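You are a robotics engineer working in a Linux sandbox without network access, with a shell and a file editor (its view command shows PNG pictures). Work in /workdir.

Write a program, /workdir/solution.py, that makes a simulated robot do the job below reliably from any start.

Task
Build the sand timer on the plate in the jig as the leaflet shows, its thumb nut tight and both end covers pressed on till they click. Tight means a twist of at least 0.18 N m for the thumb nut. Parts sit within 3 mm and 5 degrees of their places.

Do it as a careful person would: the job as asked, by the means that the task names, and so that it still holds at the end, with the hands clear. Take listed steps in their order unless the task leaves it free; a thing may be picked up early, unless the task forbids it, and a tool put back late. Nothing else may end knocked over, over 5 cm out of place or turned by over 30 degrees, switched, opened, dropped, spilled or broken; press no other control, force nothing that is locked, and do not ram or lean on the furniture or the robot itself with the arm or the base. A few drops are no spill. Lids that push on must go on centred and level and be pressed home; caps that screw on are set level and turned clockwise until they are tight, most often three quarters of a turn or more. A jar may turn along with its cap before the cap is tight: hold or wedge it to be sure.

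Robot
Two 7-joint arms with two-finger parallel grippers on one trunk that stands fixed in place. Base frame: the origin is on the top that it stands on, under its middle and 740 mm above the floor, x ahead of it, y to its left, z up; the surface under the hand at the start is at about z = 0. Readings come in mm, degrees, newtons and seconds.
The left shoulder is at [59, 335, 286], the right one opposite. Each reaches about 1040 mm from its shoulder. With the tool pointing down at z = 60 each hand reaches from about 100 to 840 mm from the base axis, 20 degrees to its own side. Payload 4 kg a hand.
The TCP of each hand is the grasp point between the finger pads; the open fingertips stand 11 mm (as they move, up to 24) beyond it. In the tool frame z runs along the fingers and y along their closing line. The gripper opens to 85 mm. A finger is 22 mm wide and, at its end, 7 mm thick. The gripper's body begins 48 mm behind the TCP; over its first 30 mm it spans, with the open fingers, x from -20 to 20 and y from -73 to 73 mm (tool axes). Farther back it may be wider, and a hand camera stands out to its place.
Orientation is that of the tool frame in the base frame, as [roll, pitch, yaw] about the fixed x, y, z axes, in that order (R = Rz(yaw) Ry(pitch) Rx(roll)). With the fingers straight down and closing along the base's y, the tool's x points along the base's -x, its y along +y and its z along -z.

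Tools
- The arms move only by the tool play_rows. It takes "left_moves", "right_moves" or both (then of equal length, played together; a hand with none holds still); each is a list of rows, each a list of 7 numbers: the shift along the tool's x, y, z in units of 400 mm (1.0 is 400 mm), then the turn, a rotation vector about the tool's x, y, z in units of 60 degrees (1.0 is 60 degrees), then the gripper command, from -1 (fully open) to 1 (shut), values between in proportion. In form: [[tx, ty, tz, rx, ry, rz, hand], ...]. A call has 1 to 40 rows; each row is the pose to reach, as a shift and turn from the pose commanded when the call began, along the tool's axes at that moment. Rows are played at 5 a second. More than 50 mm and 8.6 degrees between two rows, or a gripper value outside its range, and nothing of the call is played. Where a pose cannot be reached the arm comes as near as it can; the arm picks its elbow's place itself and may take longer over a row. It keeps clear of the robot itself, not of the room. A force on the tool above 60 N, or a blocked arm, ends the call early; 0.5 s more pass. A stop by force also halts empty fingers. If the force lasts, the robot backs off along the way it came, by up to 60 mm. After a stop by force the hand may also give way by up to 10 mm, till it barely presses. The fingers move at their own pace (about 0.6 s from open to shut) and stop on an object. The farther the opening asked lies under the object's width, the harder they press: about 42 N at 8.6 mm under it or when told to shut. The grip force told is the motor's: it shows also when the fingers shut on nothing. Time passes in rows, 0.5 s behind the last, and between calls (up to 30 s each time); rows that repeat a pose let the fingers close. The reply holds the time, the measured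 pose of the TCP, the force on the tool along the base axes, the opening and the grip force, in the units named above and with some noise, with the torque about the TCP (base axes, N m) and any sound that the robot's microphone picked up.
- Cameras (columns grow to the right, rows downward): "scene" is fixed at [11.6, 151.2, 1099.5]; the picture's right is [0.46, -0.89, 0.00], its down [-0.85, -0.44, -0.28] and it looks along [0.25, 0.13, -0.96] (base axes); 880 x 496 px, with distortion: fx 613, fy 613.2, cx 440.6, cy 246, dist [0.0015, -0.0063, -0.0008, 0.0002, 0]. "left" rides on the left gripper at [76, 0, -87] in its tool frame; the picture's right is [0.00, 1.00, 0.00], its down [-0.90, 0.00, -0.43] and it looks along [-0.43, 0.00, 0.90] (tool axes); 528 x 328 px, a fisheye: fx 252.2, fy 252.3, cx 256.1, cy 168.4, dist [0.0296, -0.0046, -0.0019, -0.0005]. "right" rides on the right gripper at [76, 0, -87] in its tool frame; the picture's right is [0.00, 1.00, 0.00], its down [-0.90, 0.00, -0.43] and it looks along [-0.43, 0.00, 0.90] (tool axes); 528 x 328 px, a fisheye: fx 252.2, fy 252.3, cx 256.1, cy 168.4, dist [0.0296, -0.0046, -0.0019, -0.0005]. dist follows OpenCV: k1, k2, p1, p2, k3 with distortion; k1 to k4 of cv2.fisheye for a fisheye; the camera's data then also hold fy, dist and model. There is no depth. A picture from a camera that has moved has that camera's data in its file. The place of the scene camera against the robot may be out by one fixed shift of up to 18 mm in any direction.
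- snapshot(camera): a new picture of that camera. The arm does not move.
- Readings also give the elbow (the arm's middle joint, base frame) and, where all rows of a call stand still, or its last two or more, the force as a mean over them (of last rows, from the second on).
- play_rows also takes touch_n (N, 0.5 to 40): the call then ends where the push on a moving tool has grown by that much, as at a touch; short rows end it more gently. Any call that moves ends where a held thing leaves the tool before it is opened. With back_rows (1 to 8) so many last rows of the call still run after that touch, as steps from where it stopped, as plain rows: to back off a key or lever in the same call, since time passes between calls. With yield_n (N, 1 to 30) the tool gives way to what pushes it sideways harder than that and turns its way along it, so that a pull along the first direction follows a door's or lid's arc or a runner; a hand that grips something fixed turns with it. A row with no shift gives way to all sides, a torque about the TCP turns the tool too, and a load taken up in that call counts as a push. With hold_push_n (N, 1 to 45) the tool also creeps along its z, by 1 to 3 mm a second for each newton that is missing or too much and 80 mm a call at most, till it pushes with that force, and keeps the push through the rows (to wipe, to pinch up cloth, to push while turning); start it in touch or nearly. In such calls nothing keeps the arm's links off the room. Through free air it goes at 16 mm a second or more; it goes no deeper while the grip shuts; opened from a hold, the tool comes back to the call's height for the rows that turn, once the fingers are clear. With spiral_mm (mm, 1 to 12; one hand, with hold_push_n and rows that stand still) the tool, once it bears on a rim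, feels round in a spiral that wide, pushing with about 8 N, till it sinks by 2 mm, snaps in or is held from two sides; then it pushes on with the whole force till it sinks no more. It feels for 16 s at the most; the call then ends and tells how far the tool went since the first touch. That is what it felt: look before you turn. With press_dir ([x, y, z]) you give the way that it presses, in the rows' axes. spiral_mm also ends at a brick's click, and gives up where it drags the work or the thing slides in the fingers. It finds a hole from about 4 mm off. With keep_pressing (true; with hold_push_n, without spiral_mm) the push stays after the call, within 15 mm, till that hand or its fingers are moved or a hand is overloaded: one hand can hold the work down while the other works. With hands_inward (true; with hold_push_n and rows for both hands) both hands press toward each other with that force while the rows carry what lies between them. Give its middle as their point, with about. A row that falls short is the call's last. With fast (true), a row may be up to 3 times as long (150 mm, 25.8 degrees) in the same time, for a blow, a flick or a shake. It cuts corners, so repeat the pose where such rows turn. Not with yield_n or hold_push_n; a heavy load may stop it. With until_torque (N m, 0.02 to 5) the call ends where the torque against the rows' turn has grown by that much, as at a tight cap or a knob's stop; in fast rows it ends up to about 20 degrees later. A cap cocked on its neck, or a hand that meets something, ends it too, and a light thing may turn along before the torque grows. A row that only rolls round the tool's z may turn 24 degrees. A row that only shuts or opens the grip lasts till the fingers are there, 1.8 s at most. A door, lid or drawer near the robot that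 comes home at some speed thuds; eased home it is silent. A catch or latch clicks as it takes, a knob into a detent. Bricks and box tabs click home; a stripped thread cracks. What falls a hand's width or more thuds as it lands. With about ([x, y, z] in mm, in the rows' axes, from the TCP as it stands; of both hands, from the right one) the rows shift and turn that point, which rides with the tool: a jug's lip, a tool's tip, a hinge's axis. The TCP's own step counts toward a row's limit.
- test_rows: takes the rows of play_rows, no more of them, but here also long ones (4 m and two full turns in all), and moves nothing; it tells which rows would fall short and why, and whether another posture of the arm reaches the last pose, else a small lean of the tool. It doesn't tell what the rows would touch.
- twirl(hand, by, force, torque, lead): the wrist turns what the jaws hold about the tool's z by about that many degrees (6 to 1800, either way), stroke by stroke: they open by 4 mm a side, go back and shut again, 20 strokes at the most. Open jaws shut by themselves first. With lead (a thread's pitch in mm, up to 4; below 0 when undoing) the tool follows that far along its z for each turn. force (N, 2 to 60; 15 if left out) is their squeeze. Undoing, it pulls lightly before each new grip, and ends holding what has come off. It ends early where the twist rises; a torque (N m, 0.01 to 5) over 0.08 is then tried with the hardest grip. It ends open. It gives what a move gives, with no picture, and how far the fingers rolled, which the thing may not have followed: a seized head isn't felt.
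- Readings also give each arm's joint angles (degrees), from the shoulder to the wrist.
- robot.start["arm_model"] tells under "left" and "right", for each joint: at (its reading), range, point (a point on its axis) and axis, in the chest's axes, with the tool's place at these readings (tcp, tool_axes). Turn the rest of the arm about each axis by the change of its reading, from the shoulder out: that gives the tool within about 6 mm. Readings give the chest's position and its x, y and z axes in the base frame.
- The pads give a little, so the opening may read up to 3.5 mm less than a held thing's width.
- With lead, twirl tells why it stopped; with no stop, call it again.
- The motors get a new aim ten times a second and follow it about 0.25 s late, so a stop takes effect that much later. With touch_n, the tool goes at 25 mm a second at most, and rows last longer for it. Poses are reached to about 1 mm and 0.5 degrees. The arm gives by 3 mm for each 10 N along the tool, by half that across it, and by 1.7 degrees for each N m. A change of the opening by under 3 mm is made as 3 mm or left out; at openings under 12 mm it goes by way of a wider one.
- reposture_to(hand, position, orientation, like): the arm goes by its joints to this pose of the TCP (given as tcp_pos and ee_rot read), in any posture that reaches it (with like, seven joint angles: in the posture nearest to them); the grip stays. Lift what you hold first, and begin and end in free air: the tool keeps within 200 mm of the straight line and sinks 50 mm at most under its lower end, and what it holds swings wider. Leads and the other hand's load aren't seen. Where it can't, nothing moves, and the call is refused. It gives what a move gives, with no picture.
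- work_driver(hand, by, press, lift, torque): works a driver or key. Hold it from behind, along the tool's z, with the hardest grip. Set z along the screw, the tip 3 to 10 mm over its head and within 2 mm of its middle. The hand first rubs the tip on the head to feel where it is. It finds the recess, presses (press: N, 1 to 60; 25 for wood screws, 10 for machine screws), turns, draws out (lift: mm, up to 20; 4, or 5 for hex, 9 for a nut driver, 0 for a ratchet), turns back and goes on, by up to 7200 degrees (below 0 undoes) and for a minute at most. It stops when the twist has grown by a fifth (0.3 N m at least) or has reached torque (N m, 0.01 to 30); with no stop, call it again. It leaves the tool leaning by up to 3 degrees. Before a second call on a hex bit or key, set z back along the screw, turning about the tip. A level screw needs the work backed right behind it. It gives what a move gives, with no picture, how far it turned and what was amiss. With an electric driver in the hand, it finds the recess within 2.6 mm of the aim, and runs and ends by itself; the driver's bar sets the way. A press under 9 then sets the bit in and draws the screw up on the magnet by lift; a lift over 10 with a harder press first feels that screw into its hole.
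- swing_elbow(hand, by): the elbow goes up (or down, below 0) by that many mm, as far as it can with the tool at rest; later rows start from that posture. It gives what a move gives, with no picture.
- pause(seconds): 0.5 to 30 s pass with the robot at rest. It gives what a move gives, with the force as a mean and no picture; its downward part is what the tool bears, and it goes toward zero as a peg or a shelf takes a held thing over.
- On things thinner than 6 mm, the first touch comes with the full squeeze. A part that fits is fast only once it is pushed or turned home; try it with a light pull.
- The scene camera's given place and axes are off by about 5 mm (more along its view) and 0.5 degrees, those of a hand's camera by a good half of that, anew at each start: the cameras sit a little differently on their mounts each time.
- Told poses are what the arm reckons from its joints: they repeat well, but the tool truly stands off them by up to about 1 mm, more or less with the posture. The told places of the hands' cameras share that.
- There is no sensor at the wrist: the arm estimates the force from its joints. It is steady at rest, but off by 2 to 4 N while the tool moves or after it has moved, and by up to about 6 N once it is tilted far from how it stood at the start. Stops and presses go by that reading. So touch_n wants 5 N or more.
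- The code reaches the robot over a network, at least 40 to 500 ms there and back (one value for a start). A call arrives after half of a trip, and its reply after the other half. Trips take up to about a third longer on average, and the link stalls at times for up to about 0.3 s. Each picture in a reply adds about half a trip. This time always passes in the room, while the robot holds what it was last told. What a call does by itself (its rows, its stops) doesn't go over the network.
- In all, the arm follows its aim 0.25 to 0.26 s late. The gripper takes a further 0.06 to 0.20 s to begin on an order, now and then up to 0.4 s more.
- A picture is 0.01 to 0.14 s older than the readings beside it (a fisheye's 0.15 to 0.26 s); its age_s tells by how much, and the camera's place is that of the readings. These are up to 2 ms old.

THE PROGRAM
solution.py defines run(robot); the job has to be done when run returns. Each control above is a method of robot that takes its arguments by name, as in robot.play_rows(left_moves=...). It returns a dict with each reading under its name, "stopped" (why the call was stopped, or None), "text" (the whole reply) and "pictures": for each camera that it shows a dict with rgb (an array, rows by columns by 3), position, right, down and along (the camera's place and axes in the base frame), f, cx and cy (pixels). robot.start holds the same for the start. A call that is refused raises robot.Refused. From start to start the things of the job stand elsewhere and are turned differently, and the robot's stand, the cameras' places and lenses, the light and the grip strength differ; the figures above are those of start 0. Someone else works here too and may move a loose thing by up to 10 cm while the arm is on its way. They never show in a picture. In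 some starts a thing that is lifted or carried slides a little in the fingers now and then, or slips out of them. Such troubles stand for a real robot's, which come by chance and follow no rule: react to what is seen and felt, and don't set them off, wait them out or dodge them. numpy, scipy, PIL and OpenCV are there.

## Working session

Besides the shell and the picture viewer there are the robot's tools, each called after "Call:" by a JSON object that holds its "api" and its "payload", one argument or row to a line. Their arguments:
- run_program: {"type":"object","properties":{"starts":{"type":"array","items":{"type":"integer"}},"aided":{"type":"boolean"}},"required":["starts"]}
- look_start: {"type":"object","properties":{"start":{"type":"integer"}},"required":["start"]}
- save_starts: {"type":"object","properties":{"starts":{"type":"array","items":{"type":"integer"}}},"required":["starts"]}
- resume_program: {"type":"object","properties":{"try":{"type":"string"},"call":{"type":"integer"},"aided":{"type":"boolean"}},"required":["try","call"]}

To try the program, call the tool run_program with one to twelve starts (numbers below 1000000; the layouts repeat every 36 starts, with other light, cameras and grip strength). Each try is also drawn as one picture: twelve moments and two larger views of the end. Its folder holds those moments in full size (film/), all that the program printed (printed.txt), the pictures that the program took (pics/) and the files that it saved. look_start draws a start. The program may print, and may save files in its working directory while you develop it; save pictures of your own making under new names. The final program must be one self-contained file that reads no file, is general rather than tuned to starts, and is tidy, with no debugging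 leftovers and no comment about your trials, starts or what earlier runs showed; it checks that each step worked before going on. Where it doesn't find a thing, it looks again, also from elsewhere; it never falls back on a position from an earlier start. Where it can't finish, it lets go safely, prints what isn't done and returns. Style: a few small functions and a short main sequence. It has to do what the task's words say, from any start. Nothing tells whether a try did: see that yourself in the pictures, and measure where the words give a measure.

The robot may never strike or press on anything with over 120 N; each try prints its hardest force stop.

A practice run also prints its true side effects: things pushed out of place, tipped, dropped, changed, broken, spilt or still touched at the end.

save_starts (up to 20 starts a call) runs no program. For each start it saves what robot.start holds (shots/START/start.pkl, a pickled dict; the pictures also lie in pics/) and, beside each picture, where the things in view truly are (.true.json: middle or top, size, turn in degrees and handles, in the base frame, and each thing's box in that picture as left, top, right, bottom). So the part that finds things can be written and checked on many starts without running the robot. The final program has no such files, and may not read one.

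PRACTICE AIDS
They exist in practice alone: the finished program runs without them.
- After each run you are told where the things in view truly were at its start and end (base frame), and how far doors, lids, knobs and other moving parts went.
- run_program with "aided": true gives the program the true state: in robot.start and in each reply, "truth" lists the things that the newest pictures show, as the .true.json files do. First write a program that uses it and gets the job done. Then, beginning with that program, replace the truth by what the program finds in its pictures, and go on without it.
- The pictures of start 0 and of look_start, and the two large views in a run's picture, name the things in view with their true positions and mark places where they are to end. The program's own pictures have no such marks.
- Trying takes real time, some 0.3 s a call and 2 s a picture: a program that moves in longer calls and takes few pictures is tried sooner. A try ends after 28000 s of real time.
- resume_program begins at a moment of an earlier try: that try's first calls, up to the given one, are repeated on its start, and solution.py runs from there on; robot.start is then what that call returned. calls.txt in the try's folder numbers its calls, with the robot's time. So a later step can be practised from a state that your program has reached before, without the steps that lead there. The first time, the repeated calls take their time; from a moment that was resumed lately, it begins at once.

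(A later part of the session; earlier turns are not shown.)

View /workdir/w/layouts.png

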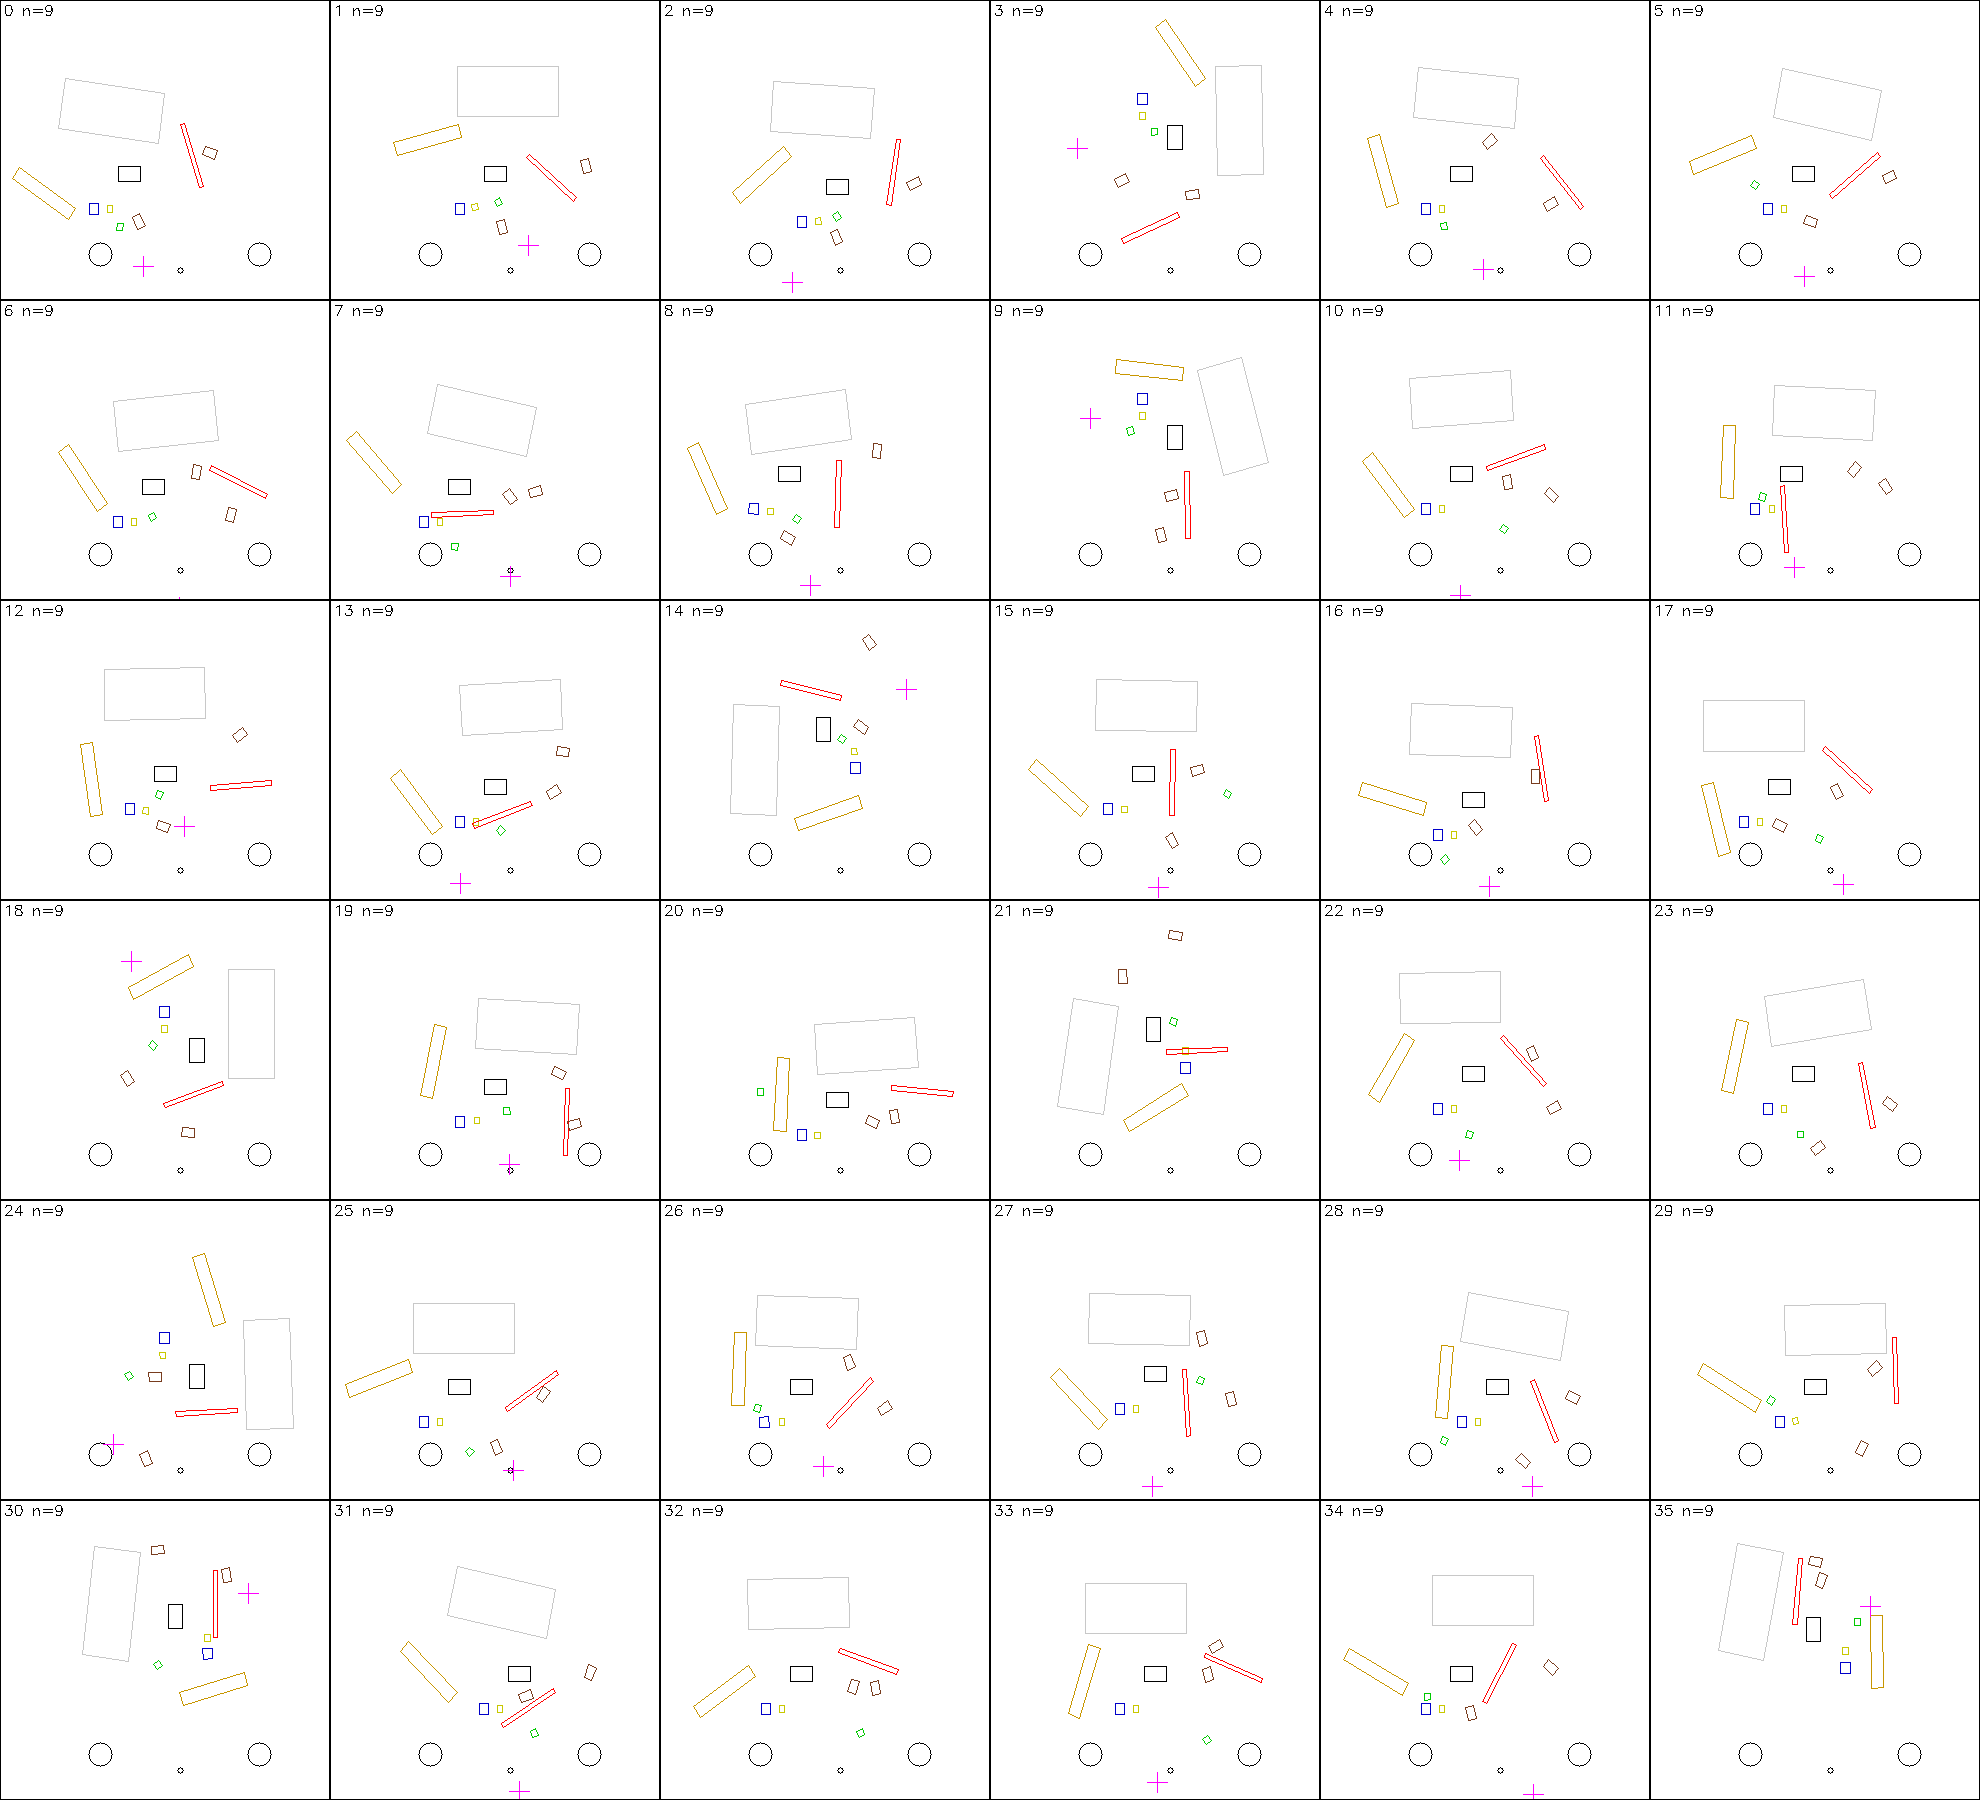

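```bash
cd /workdir; cat > w/sheet.py <<'E'
import cv2,numpy as np
for k in range(3):
    ims=[]
    for s in range(k*12,k*12+12):
        im=cv2.imread(f'shots/{s}/pics/000_scene.png')
        print(s,im.shape,end=';')
        im=cv2.resize(im,(660,372),interpolation=cv2.INTER_AREA)
        cv2.putText(im,str(s),(5,25),0,.9,(0,0,255),2); ims.append(im)
    cv2.imwrite(f'w/sheet{k}.png',np.vstack([np.hstack(ims[i*3:i*3+3]) for i in range(4)]))
E
python3 w/sheet.py
```

```text
0 (496, 880, 3);1 (496, 880, 3);2 (496, 880, 3);3 (496, 880, 3);4 (496, 880, 3);5 (496, 880, 3);6 (496, 880, 3);7 (496, 880, 3);8 (496, 880, 3);9 (496, 880, 3);10 (496, 880, 3);11 (496, 880, 3);12 (496, 880, 3);13 (496, 880, 3);14 (496, 880, 3);15 (496, 880, 3);16 (496, 880, 3);17 (496, 880, 3);18 (496, 880, 3);19 (496, 880, 3);20 (496, 880, 3);21 (496, 880, 3);22 (496, 880, 3);23 (496, 880, 3);24 (496, 880, 3);25 (496, 880, 3);26 (496, 880, 3);27 (496, 880, 3);28 (496, 880, 3);29 (496, 880, 3);30 (496, 880, 3);31 (496, 880, 3);32 (496, 880, 3);33 (496, 880, 3);34 (496, 880, 3);35 (496, 880, 3);
```

View /workdir/w/sheet0.png

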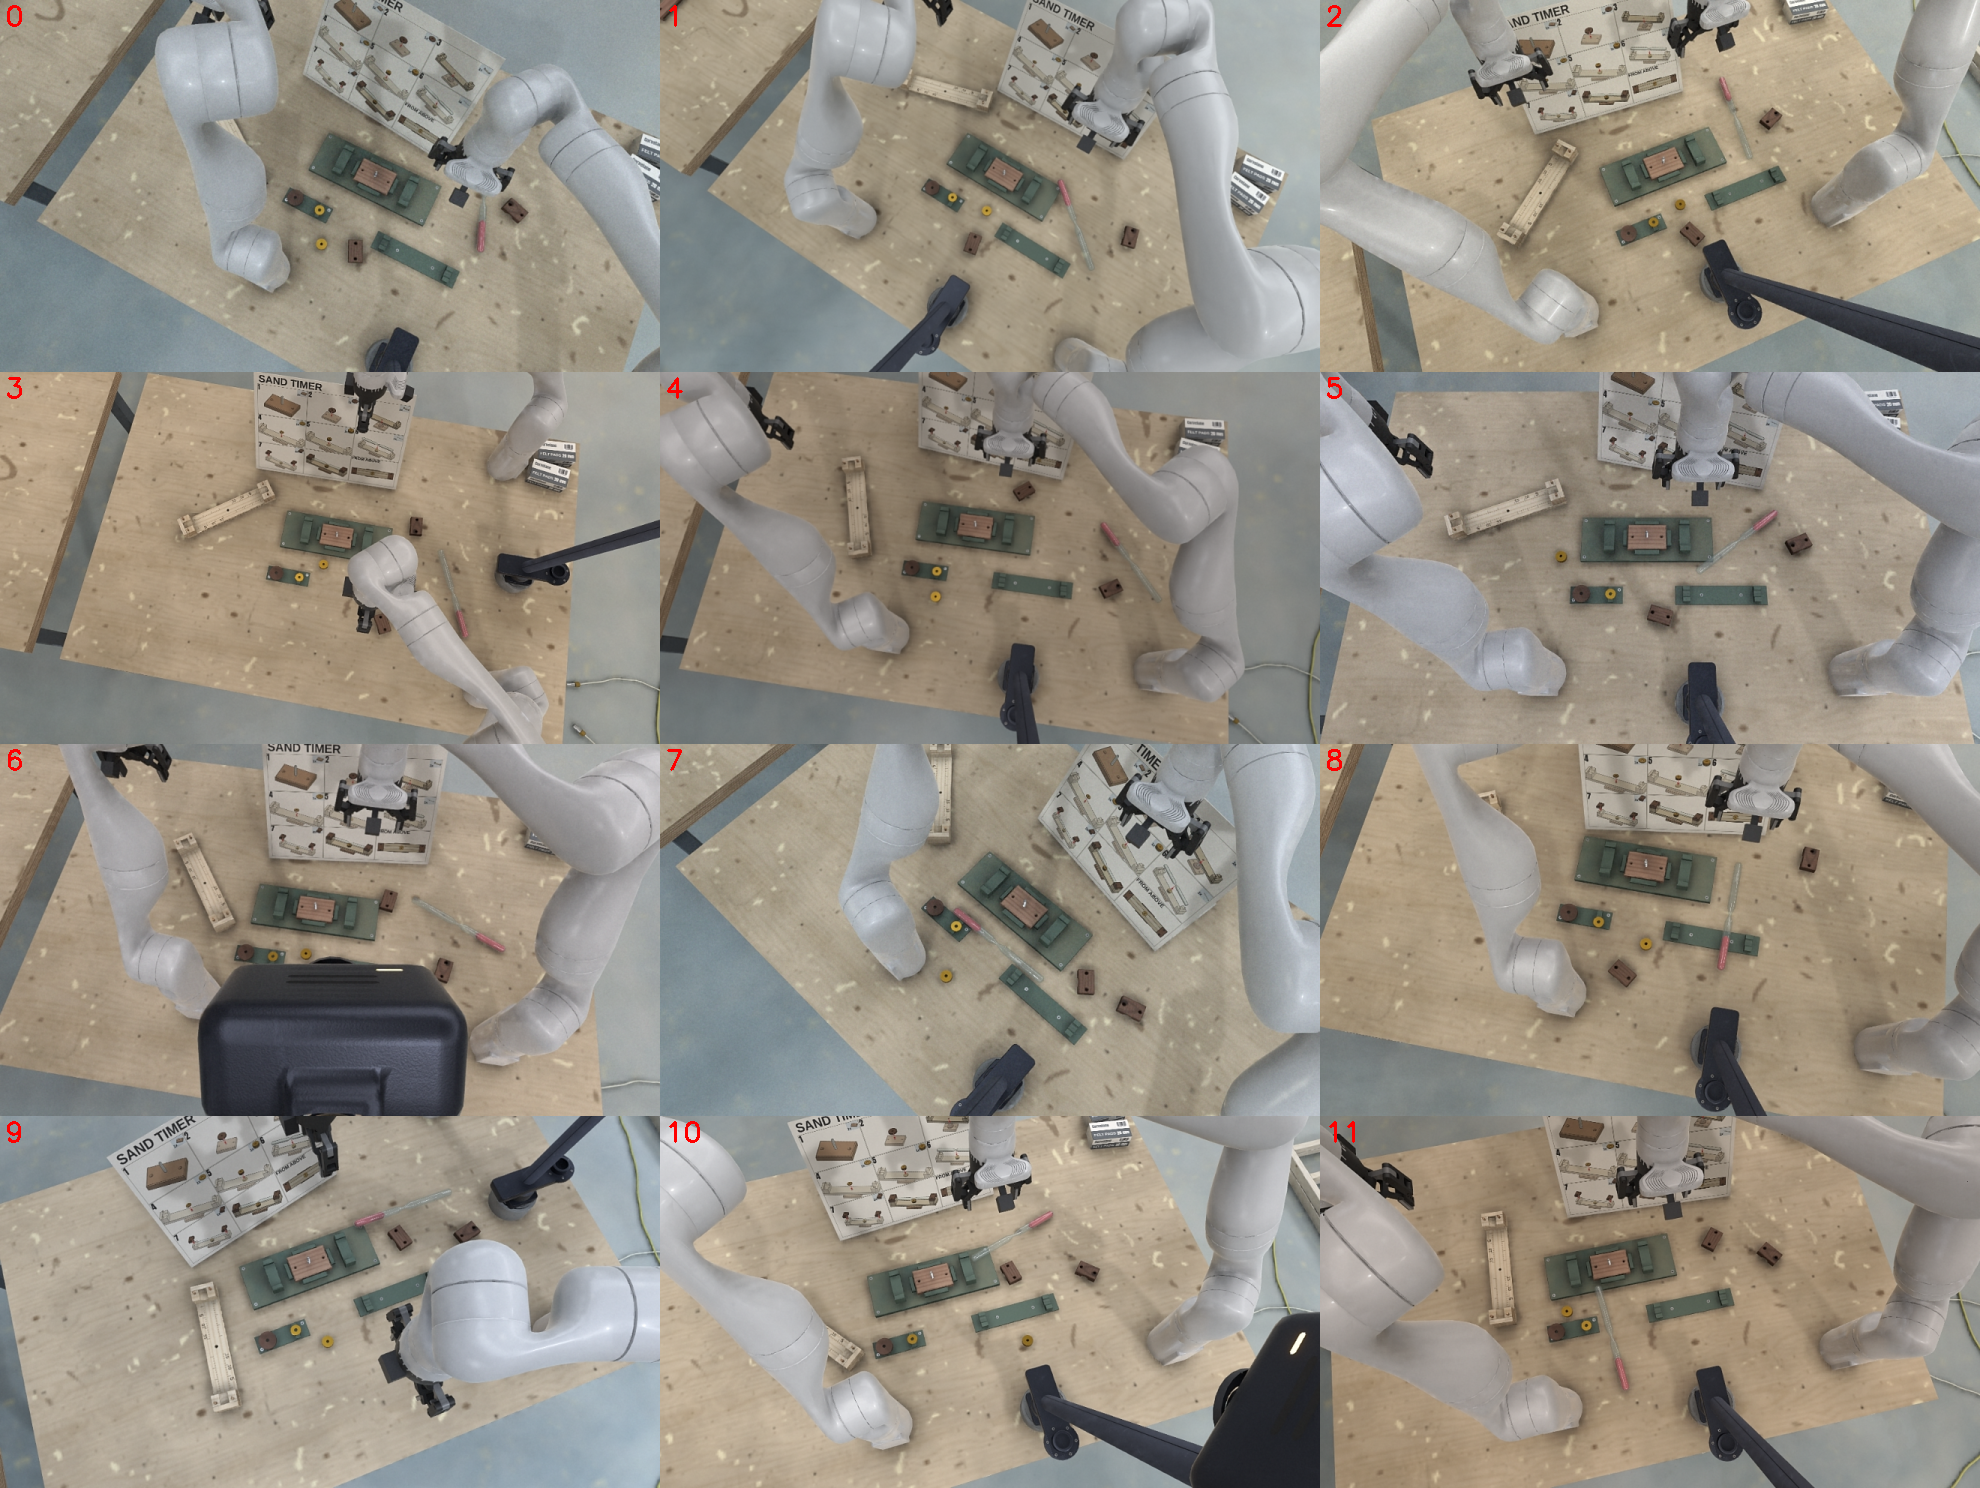

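View /workdir/w/sheet1.png

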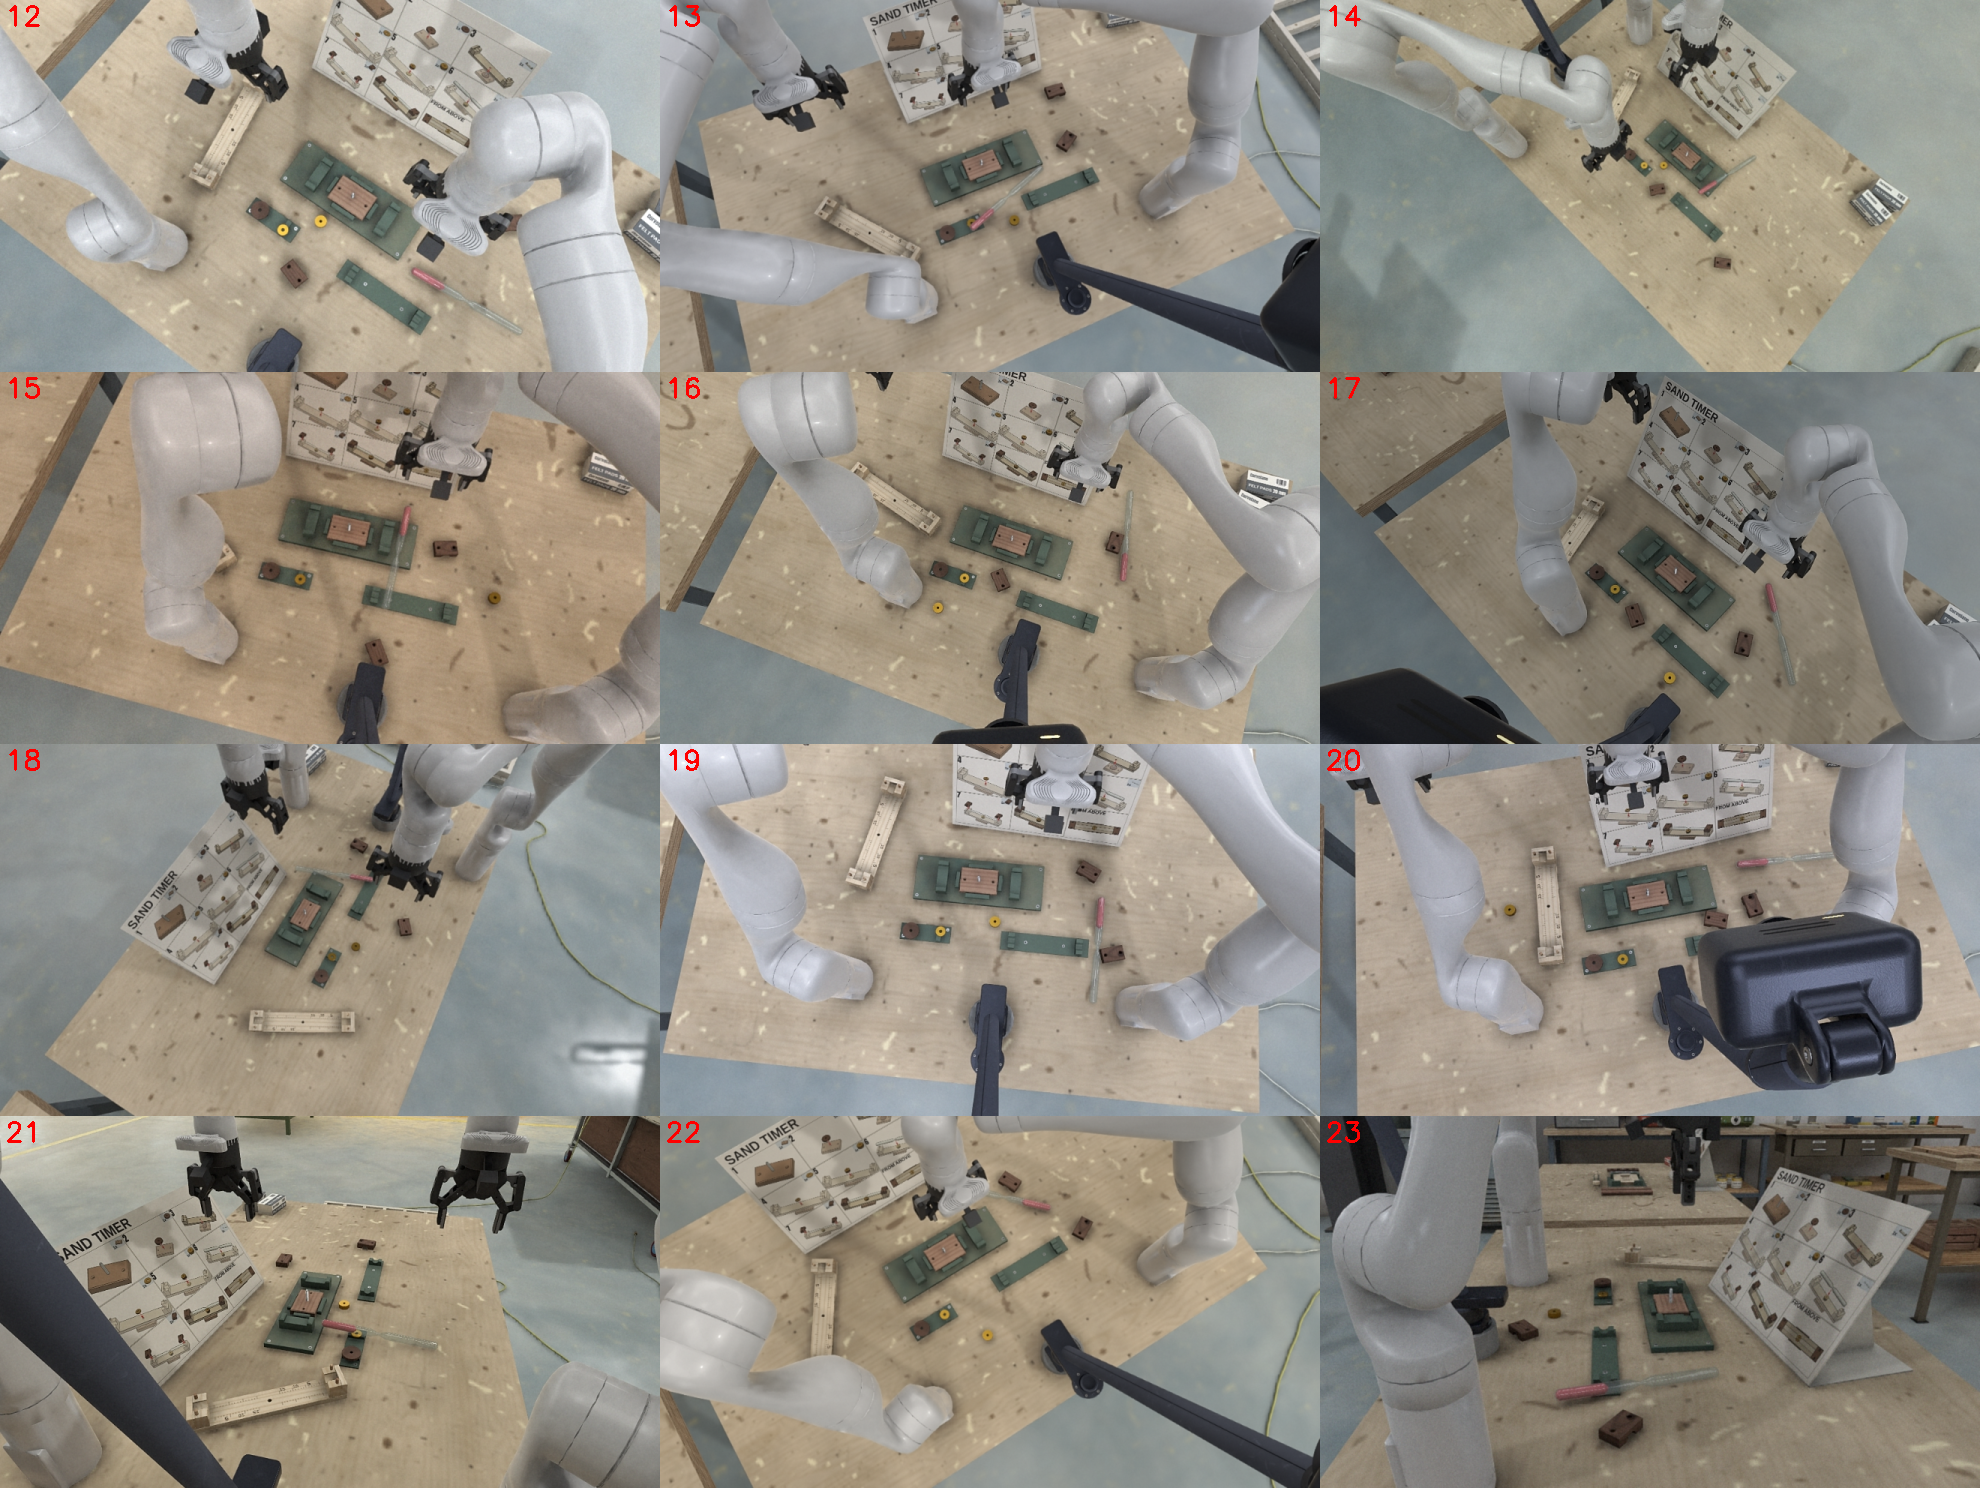

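View /workdir/w/sheet2.png

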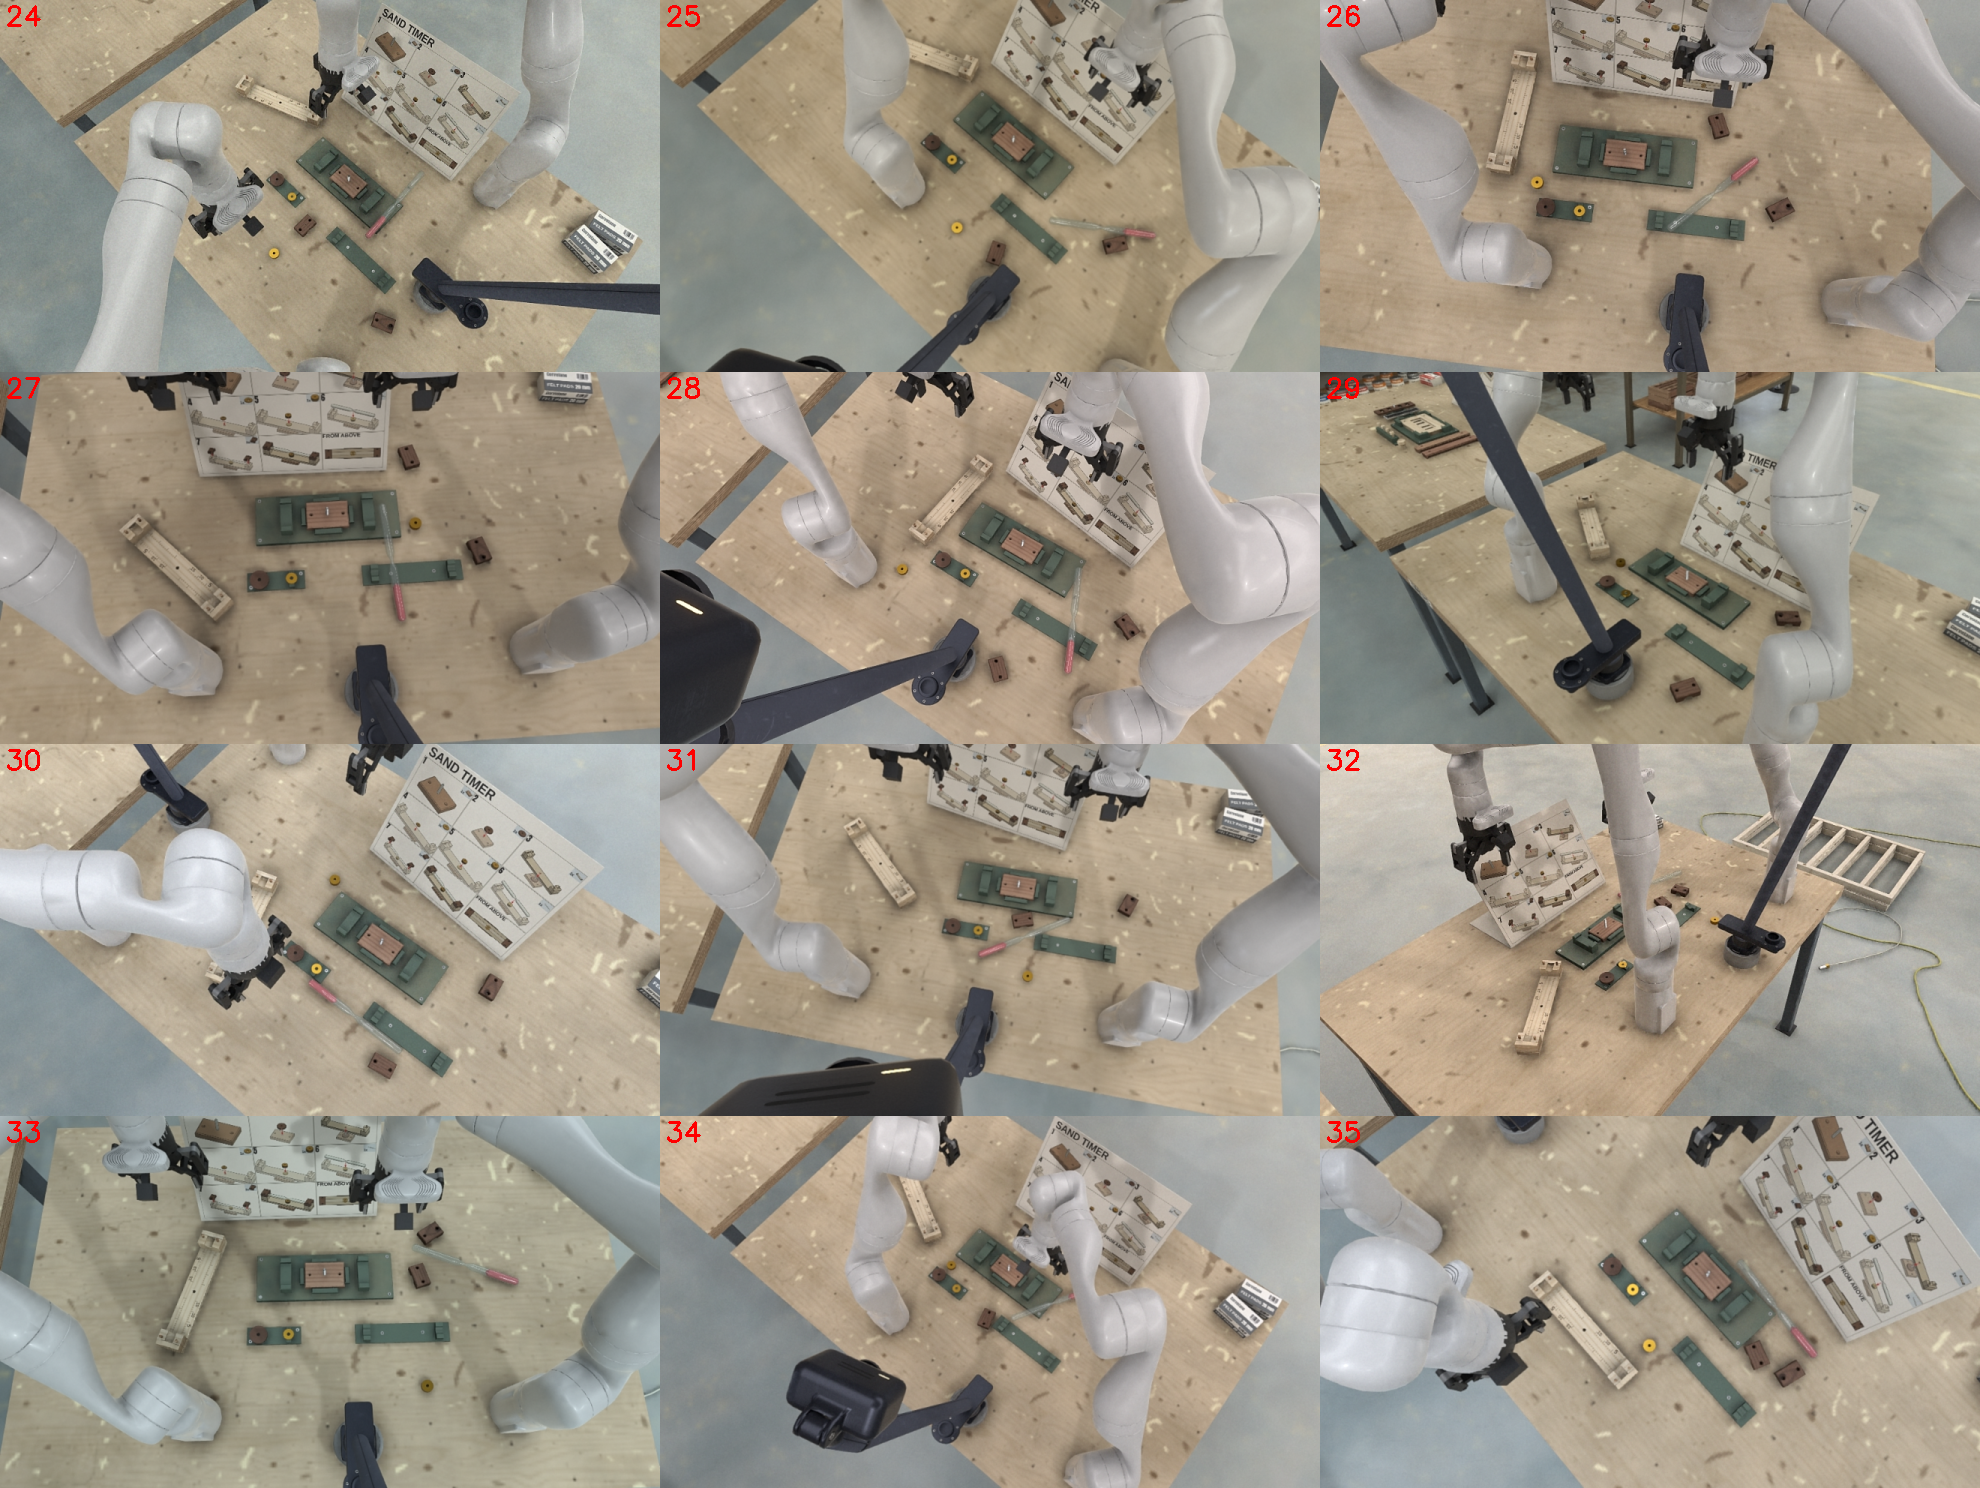

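```bash
cd /workdir; cat > solution.py <<'E'
import numpy as np, cv2, pickle
from scipy.spatial.transform import Rotation as Rot
def rot(e): return Rot.from_euler('xyz',e,degrees=True).as_matrix()
def down(yaw,tilt=0):
    return Rot.from_euler('z',yaw,degrees=True).as_matrix()@Rot.from_euler('y',-tilt,degrees=True).as_matrix()@np.diag([-1.,1,-1])
class Arm:
    def __init__(s,robot,side):
        s.r=robot;s.side=side;s.read(robot.start);s.g=-1
    def read(s,o):
        s.o=o;s.p=np.array(o[s.side+'_tcp_pos'],float);s.R=rot(o[s.side+'_ee_rot'])
    def go(s,p,R,**k):
        d=s.R.T@(np.array(p)-s.p);w=Rot.from_matrix(s.R.T@R).as_rotvec(degrees=True)
        n=int(max(np.linalg.norm(d)/40,np.linalg.norm(w)/8))+1
        rows=[[*(d*t/400),*(w*t/60),s.g] for t in np.arange(1,n+1)/n]
        o=s.r.play_rows(**{s.side+'_moves':[[float(x) for x in r] for r in rows+rows[-1:]]},**k);s.read(o)
        print('go',np.round(p),'->',s.p,o['stopped'],list(o['pictures']))
        return o
    def cam_at(s,c,R):
        return s.go(np.array(c)-R@np.array([76,0,-87]),R)
def run(robot):
    print([a for a in dir(robot) if not a.startswith('_')])
    L=Arm(robot,'left');Rr=Arm(robot,'right')
    Rr.go([330,-300,300],down(0))
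    a=np.radians(-8);f=np.array([np.cos(a),np.sin(a),0]);u=np.array([-f[1],f[0],0])
    bot=np.array([611,284,0])-f*96
    up=f*0.45+np.array([0,0,.89]);n=-f*.89+np.array([0,0,.45])
    R=down(-8,37)
    o=L.cam_at(bot+up*150+n*300,R)
    print(o['text']);print({k:v for k,v in o.items() if k not in('pictures','text')})
    robot.snapshot(camera='left')
    for h in (215,125,55):
        for s in (130,0,-130):
            L.cam_at(bot+up*(h+10)+u*s+n*175,down(-8,30 if h>60 else 25))
            robot.snapshot(camera='left')
    L.go([370,210,250],down(0))
E
```

```text
(no output)
```

Call:
{"api": "run_program", "payload": {
  "starts": [0],
  "aided": true
}}

```text
start 0: the program ran to its end; ended at 27 s after 22 calls; force stops 0; side effects: none; picture: runs/004_start0/film.png
truly, at the start (base frame, mm): spacer disc middle [235.0, 358.0, 16.0], turned -90.0 degrees; brass washer middle [235.0, 292.0, 15.0], turned -90.0 degrees; scale board middle [295.0, 568.0, 25.0], turned -124.0 degrees; sand glass middle [440.0, -49.0, 9.0], turned -162.0 degrees; thumb nut middle [165.0, 250.0, 6.0], turned 176.0 degrees; end cover middle [187.0, 172.0, 9.0], turned 116.0 degrees; end cover middle [451.0, -125.0, 9.0], turned 162.0 degrees; wall plate middle [370.0, 210.0, 34.0], turned -90.0 degrees; leaflet middle [611.0, 284.0, 133.0], turned -98.0 degrees
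truly, at the end (base frame, mm): spacer disc middle [235.0, 358.0, 16.0], turned -90.0 degrees; brass washer middle [235.0, 292.0, 15.0], turned -90.0 degrees; scale board middle [295.0, 568.0, 25.0], turned -124.0 degrees; sand glass middle [440.0, -49.0, 9.0], turned -162.0 degrees; thumb nut middle [165.0, 250.0, 6.0], turned 176.0 degrees; end cover middle [187.0, 172.0, 9.0], turned 116.0 degrees; end cover middle [451.0, -125.0, 9.0], turned 162.0 degrees; wall plate middle [370.0, 210.0, 34.0], turned -90.0 degrees; leaflet middle [611.0, 284.0, 133.0], turned -98.0 degrees; felt pad pack middle [665.0, -370.0, 20.0], turned -99.0 degrees
er_force': 0.1, 'left_joint angles': [3.7, -6.5, 5.0, 138.9, -24.2, 12.0, -148.5], 'left_elbow': [14.2, 337.9, 703.8], 'right_tcp_pos': [329.7, -299.9, 300.0], 'right_ee_rot': [-180.0, 0.1, -180.0], 'right_wrist_force': [0.8, -0.2, -1.2], 'right_ft_torque': [-0.06, 0.23, 0.03], 'right_gripper_width': 85.2, 'right_gripper_force': 0.0, 'right_joint angles': [18.7, -4.2, 11.7, 112.0, 0.9, 72.1, 172.6], 'right_elbow': [33.0, -345.1, 706.0], "left joints allow a turn about the tool's z of": [360.0, -80.0], 'chest position': [-0.1, 0.0, 285.9], 'chest axes': [[1.0, 0.0, 0.0], [0.0, 1.0, 0.0], [0.0, 0.0, 1.0]], 'truth': [{'name': 'spacer disc', 'centre': [235.0, 358.0, 16.0], 'size': [40.0, 40.0, 6.0], 'yaw': -90.0, 'tilt': 0, 'foot_top_z': [13.0, 19.0]}, {'name': 'brass washer', 'centre': [235.0, 292.0, 15.0], 'size': [24.0, 24.0, 3.0], 'yaw': -90.0, 'tilt': 0, 'foot_top_z': [13.0, 16.0]}, {'name': 'scale board', 'centre': [295.0, 568.0, 25.0], 'size': [280.0, 52.0, 50.0], 'yaw': -124.0, 'tilt': 0, 'foot_top_z': [0.0, 50.0]}, {'name': 'sand glass', 'centre': [440.0, -49.0, 9.0], 'size': [256.0, 18.0, 18.0], 'yaw': -162.0, 'tilt': 0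, 'foot_top_z': [0.0, 18.0]}, {'name': 'thumb nut', 'centre': [165.0, 250.0, 6.0], 'size': [26.0, 26.0, 11.0], 'yaw': 176.0, 'tilt': 0, 'foot_top_z': [0.0, 11.0]}, {'name': 'end cover', 'centre': [187.0, 172.0, 9.0], 'size': [34.0, 52.0, 17.0], 'yaw': 116.0, 'tilt': 0, 'foot_top_z': [0.0, 17.0]}, {'name': 'end cover', 'centre': [451.0, -125.0, 9.0], 'size': [34.0, 52.0, 17.0], 'yaw': 162.0, 'tilt': 0, 'foot_top_z': [0.0, 17.0]}, {'name': 'leaflet', 'centre': [611.0, 284.0, 133.0], 'size': [420.0, 193.0, 265.0], 'yaw': -98.0, 'tilt': 0, 'foot_top_z': [0.0, 265.0]}, {'name': 'wall plate', 'centre': [370.0, 210.0, 34.0], 'size': [90.0, 60.0, 44.0], 'yaw': -90.0, 'tilt': 0, 'foot_top_z': [12.0, 56.0]}, {'name': 'felt pad pack', 'centre': [665.0, -370.0, 20.0], 'size': [110.0, 60.0, 40.0], 'yaw': -99.0, 'tilt': 0, 'foot_top_z': [0.0, 40.0]}]}
go [588. 418. 242.] -> [588.7 417.5 241.5] None []
go [570. 290. 242.] -> [570.  289.9 242.2] None []
go [552. 161. 242.] -> [551.2 161.1 241.6] None []
go [548. 424. 162.] -> [547.4 424.4 161.3] None []
go [530. 295. 162.] -> [530.4 295.1 162.4] None []
go [512. 167. 162.] -> [512.5 166.5 161. ] None []
go [513. 429.  90.] -> [512.6 428.9  88.7] None []
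go [495. 300.  90.] -> [495.3 300.6  90.1] None []
go [477. 172.  90.] -> [477.6 171.2  89.3] None []
go [370 210 250] -> [369.7 210.2 250.7] None []
```

```bash
cd /workdir; head -c 2500 runs/004_start0/printed.txt; ls runs/004_start0 runs/004_start0/pics; cat runs/004_start0/calls.txt | cut -c1-200| head -8; python3 -c "
import cv2,glob,numpy as np
f=sorted(glob.glob('runs/004_start0/pics/*left.png'));print(f)
ims=[cv2.rotate(cv2.imread(x),cv2.ROTATE_180) for x in f[-10:]]
cv2.imwrite('w/a.png',cv2.resize(ims[0],None,fx=3,fy=3,interpolation=cv2.INTER_CUBIC))
ims=ims[1:]
cv2.imwrite('w/b.png',cv2.resize(np.vstack([np.hstack(ims[i*3:i*3+3]) for i in range(3)]),None,fx=1.25,fy=1.25,interpolation=cv2.INTER_CUBIC))
"
```

```text
['Refused', 'start']
go [ 330 -300  300] -> [ 329.7 -300.6  299.9] None []
go [430. 309. 245.] -> [430.1 310.1 244.5] None []
clock: 4.9
left_tcp_pos: [430.1, 310.1, 244.5]
left_ee_rot: [179.8, 36.9, 172.0]
left_wrist_force: [-2.6, 3.1, 3.4]
left_ft_torque: [-0.33, -0.05, -0.29]
left_gripper_width: 85.2
left_gripper_force: 0.1
left_joint angles: [3.7, -6.5, 5.0, 138.9, -24.2, 12.0, -148.5]
left_elbow: [14.2, 337.9, 703.8]
right_tcp_pos: [329.7, -299.9, 300.0]
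right_ee_rot: [-180.0, 0.1, -180.0]
right_wrist_force: [0.8, -0.2, -1.2]
right_ft_torque: [-0.06, 0.23, 0.03]
right_gripper_width: 85.2
right_gripper_force: 0.0
right_joint angles: [18.7, -4.2, 11.7, 112.0, 0.9, 72.1, 172.6]
right_elbow: [33.0, -345.1, 706.0]
left joints allow a turn about the tool's z of: [360.0, -80.0]
chest position: [-0.1, 0.0, 285.9]
chest axes: [[1.0, 0.0, 0.0], [0.0, 1.0, 0.0], [0.0, 0.0, 1.0]]
{'stopped': None, 'clock': 4.9, 'left_tcp_pos': [430.1, 310.1, 244.5], 'left_ee_rot': [179.8, 36.9, 172.0], 'left_wrist_force': [-2.6, 3.1, 3.4], 'left_ft_torque': [-0.33, -0.05, -0.29], 'left_gripper_width': 85.2, 'left_gripper_force': 0.1, 'left_joint angles': [3.7, -6.5, 5.0, 138.9, -24.2, 12.0, -148.5], 'left_elbow': [14.2, 337.9, 703.8], 'right_tcp_pos': [329.7, -299.9, 300.0], 'right_ee_rot': [-180.0, 0.1, -180.0], 'right_wrist_force': [0.8, -0.2, -1.2], 'right_ft_torque': [-0.06, 0.23, 0.03], 'right_gripper_width': 85.2, 'right_gripper_force': 0.0, 'right_joint angles': [18.7, -4.2, 11.7, 112.0, 0.9, 72.1, 172.6], 'right_elbow': [33.0, -345.1, 706.0], "left joints allow a turn about the tool's z of": [360.0, -80.0], 'chest position': [-0.1, 0.0, 285.9], 'chest axes': [[1.0, 0.0, 0.0], [0.0, 1.0, 0.0], [0.0, 0.0, 1.0]], 'truth': [{'name': 'spacer disc', 'centre': [235.0, 358.0, 16.0], 'size': [40.0, 40.0, 6.0], 'yaw': -90.0, 'tilt': 0, 'foot_top_z': [13.0, 19.0]}, {'name': 'brass washer', 'centre': [235.0, 292.0, 15.0], 'size': [24.0, 24.0, 3.0], 'yaw': -90.0, 'tilt': 0, 'foot_top_z': [13.0, 16.0]}, {'name': 'scale board', 'centre': [295.0, 568.0, 25.0], 'size': [280.0, 52.0, 50.0], 'yaw': -124.0, 'tilt': 0, 'foot_top_z': [0.0, 50.0]}, {'name': 'sand glass', 'centre': [440.0, -49.0, 9.0], 'size': [256.0, 18.0, 18.0], 'yaw': -162.0, 'tilt': 0, 'foot_top_z':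 [0.0, 18.0]}, {'name': 'thumb nut', 'centre': [165.0, 250.0, 6.0], 'size': [26.0, 26.0, 11.0], 'yaw': 176.0, 'tilt': 0, 'foot_top_z': [0.0, 11.0]}, {'name': 'end cover', 'centre': [187.0, 172.0, 9.0], 'size': [34.0, 52.0, 17.0], runs/004_start0:
calls.txt
film
film.png
pics
printed.txt
solution.py

runs/004_start0/pics:
000_left.json
000_left.png
000_right.json
000_right.png
000_scene.json
000_scene.png
003_left.json
003_left.png
006_left.json
006_left.png
008_left.json
008_left.png
011_left.json
011_left.png
013_left.json
013_left.png
015_left.json
015_left.png
018_left.json
018_left.png
020_left.json
020_left.png
022_left.json
022_left.png
025_left.json
025_left.png
1 2.6 s play_rows
2 4.9 s play_rows
3 5.0 s snapshot
4 7.0 s play_rows
5 7.1 s snapshot
6 8.8 s play_rows
7 8.9 s snapshot
8 10.6 s play_rows
['runs/004_start0/pics/000_left.png', 'runs/004_start0/pics/003_left.png', 'runs/004_start0/pics/006_left.png', 'runs/004_start0/pics/008_left.png', 'runs/004_start0/pics/011_left.png', 'runs/004_start0/pics/013_left.png', 'runs/004_start0/pics/015_left.png', 'runs/004_start0/pics/018_left.png', 'runs/004_start0/pics/020_left.png', 'runs/004_start0/pics/022_left.png', 'runs/004_start0/pics/025_left.png']
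```

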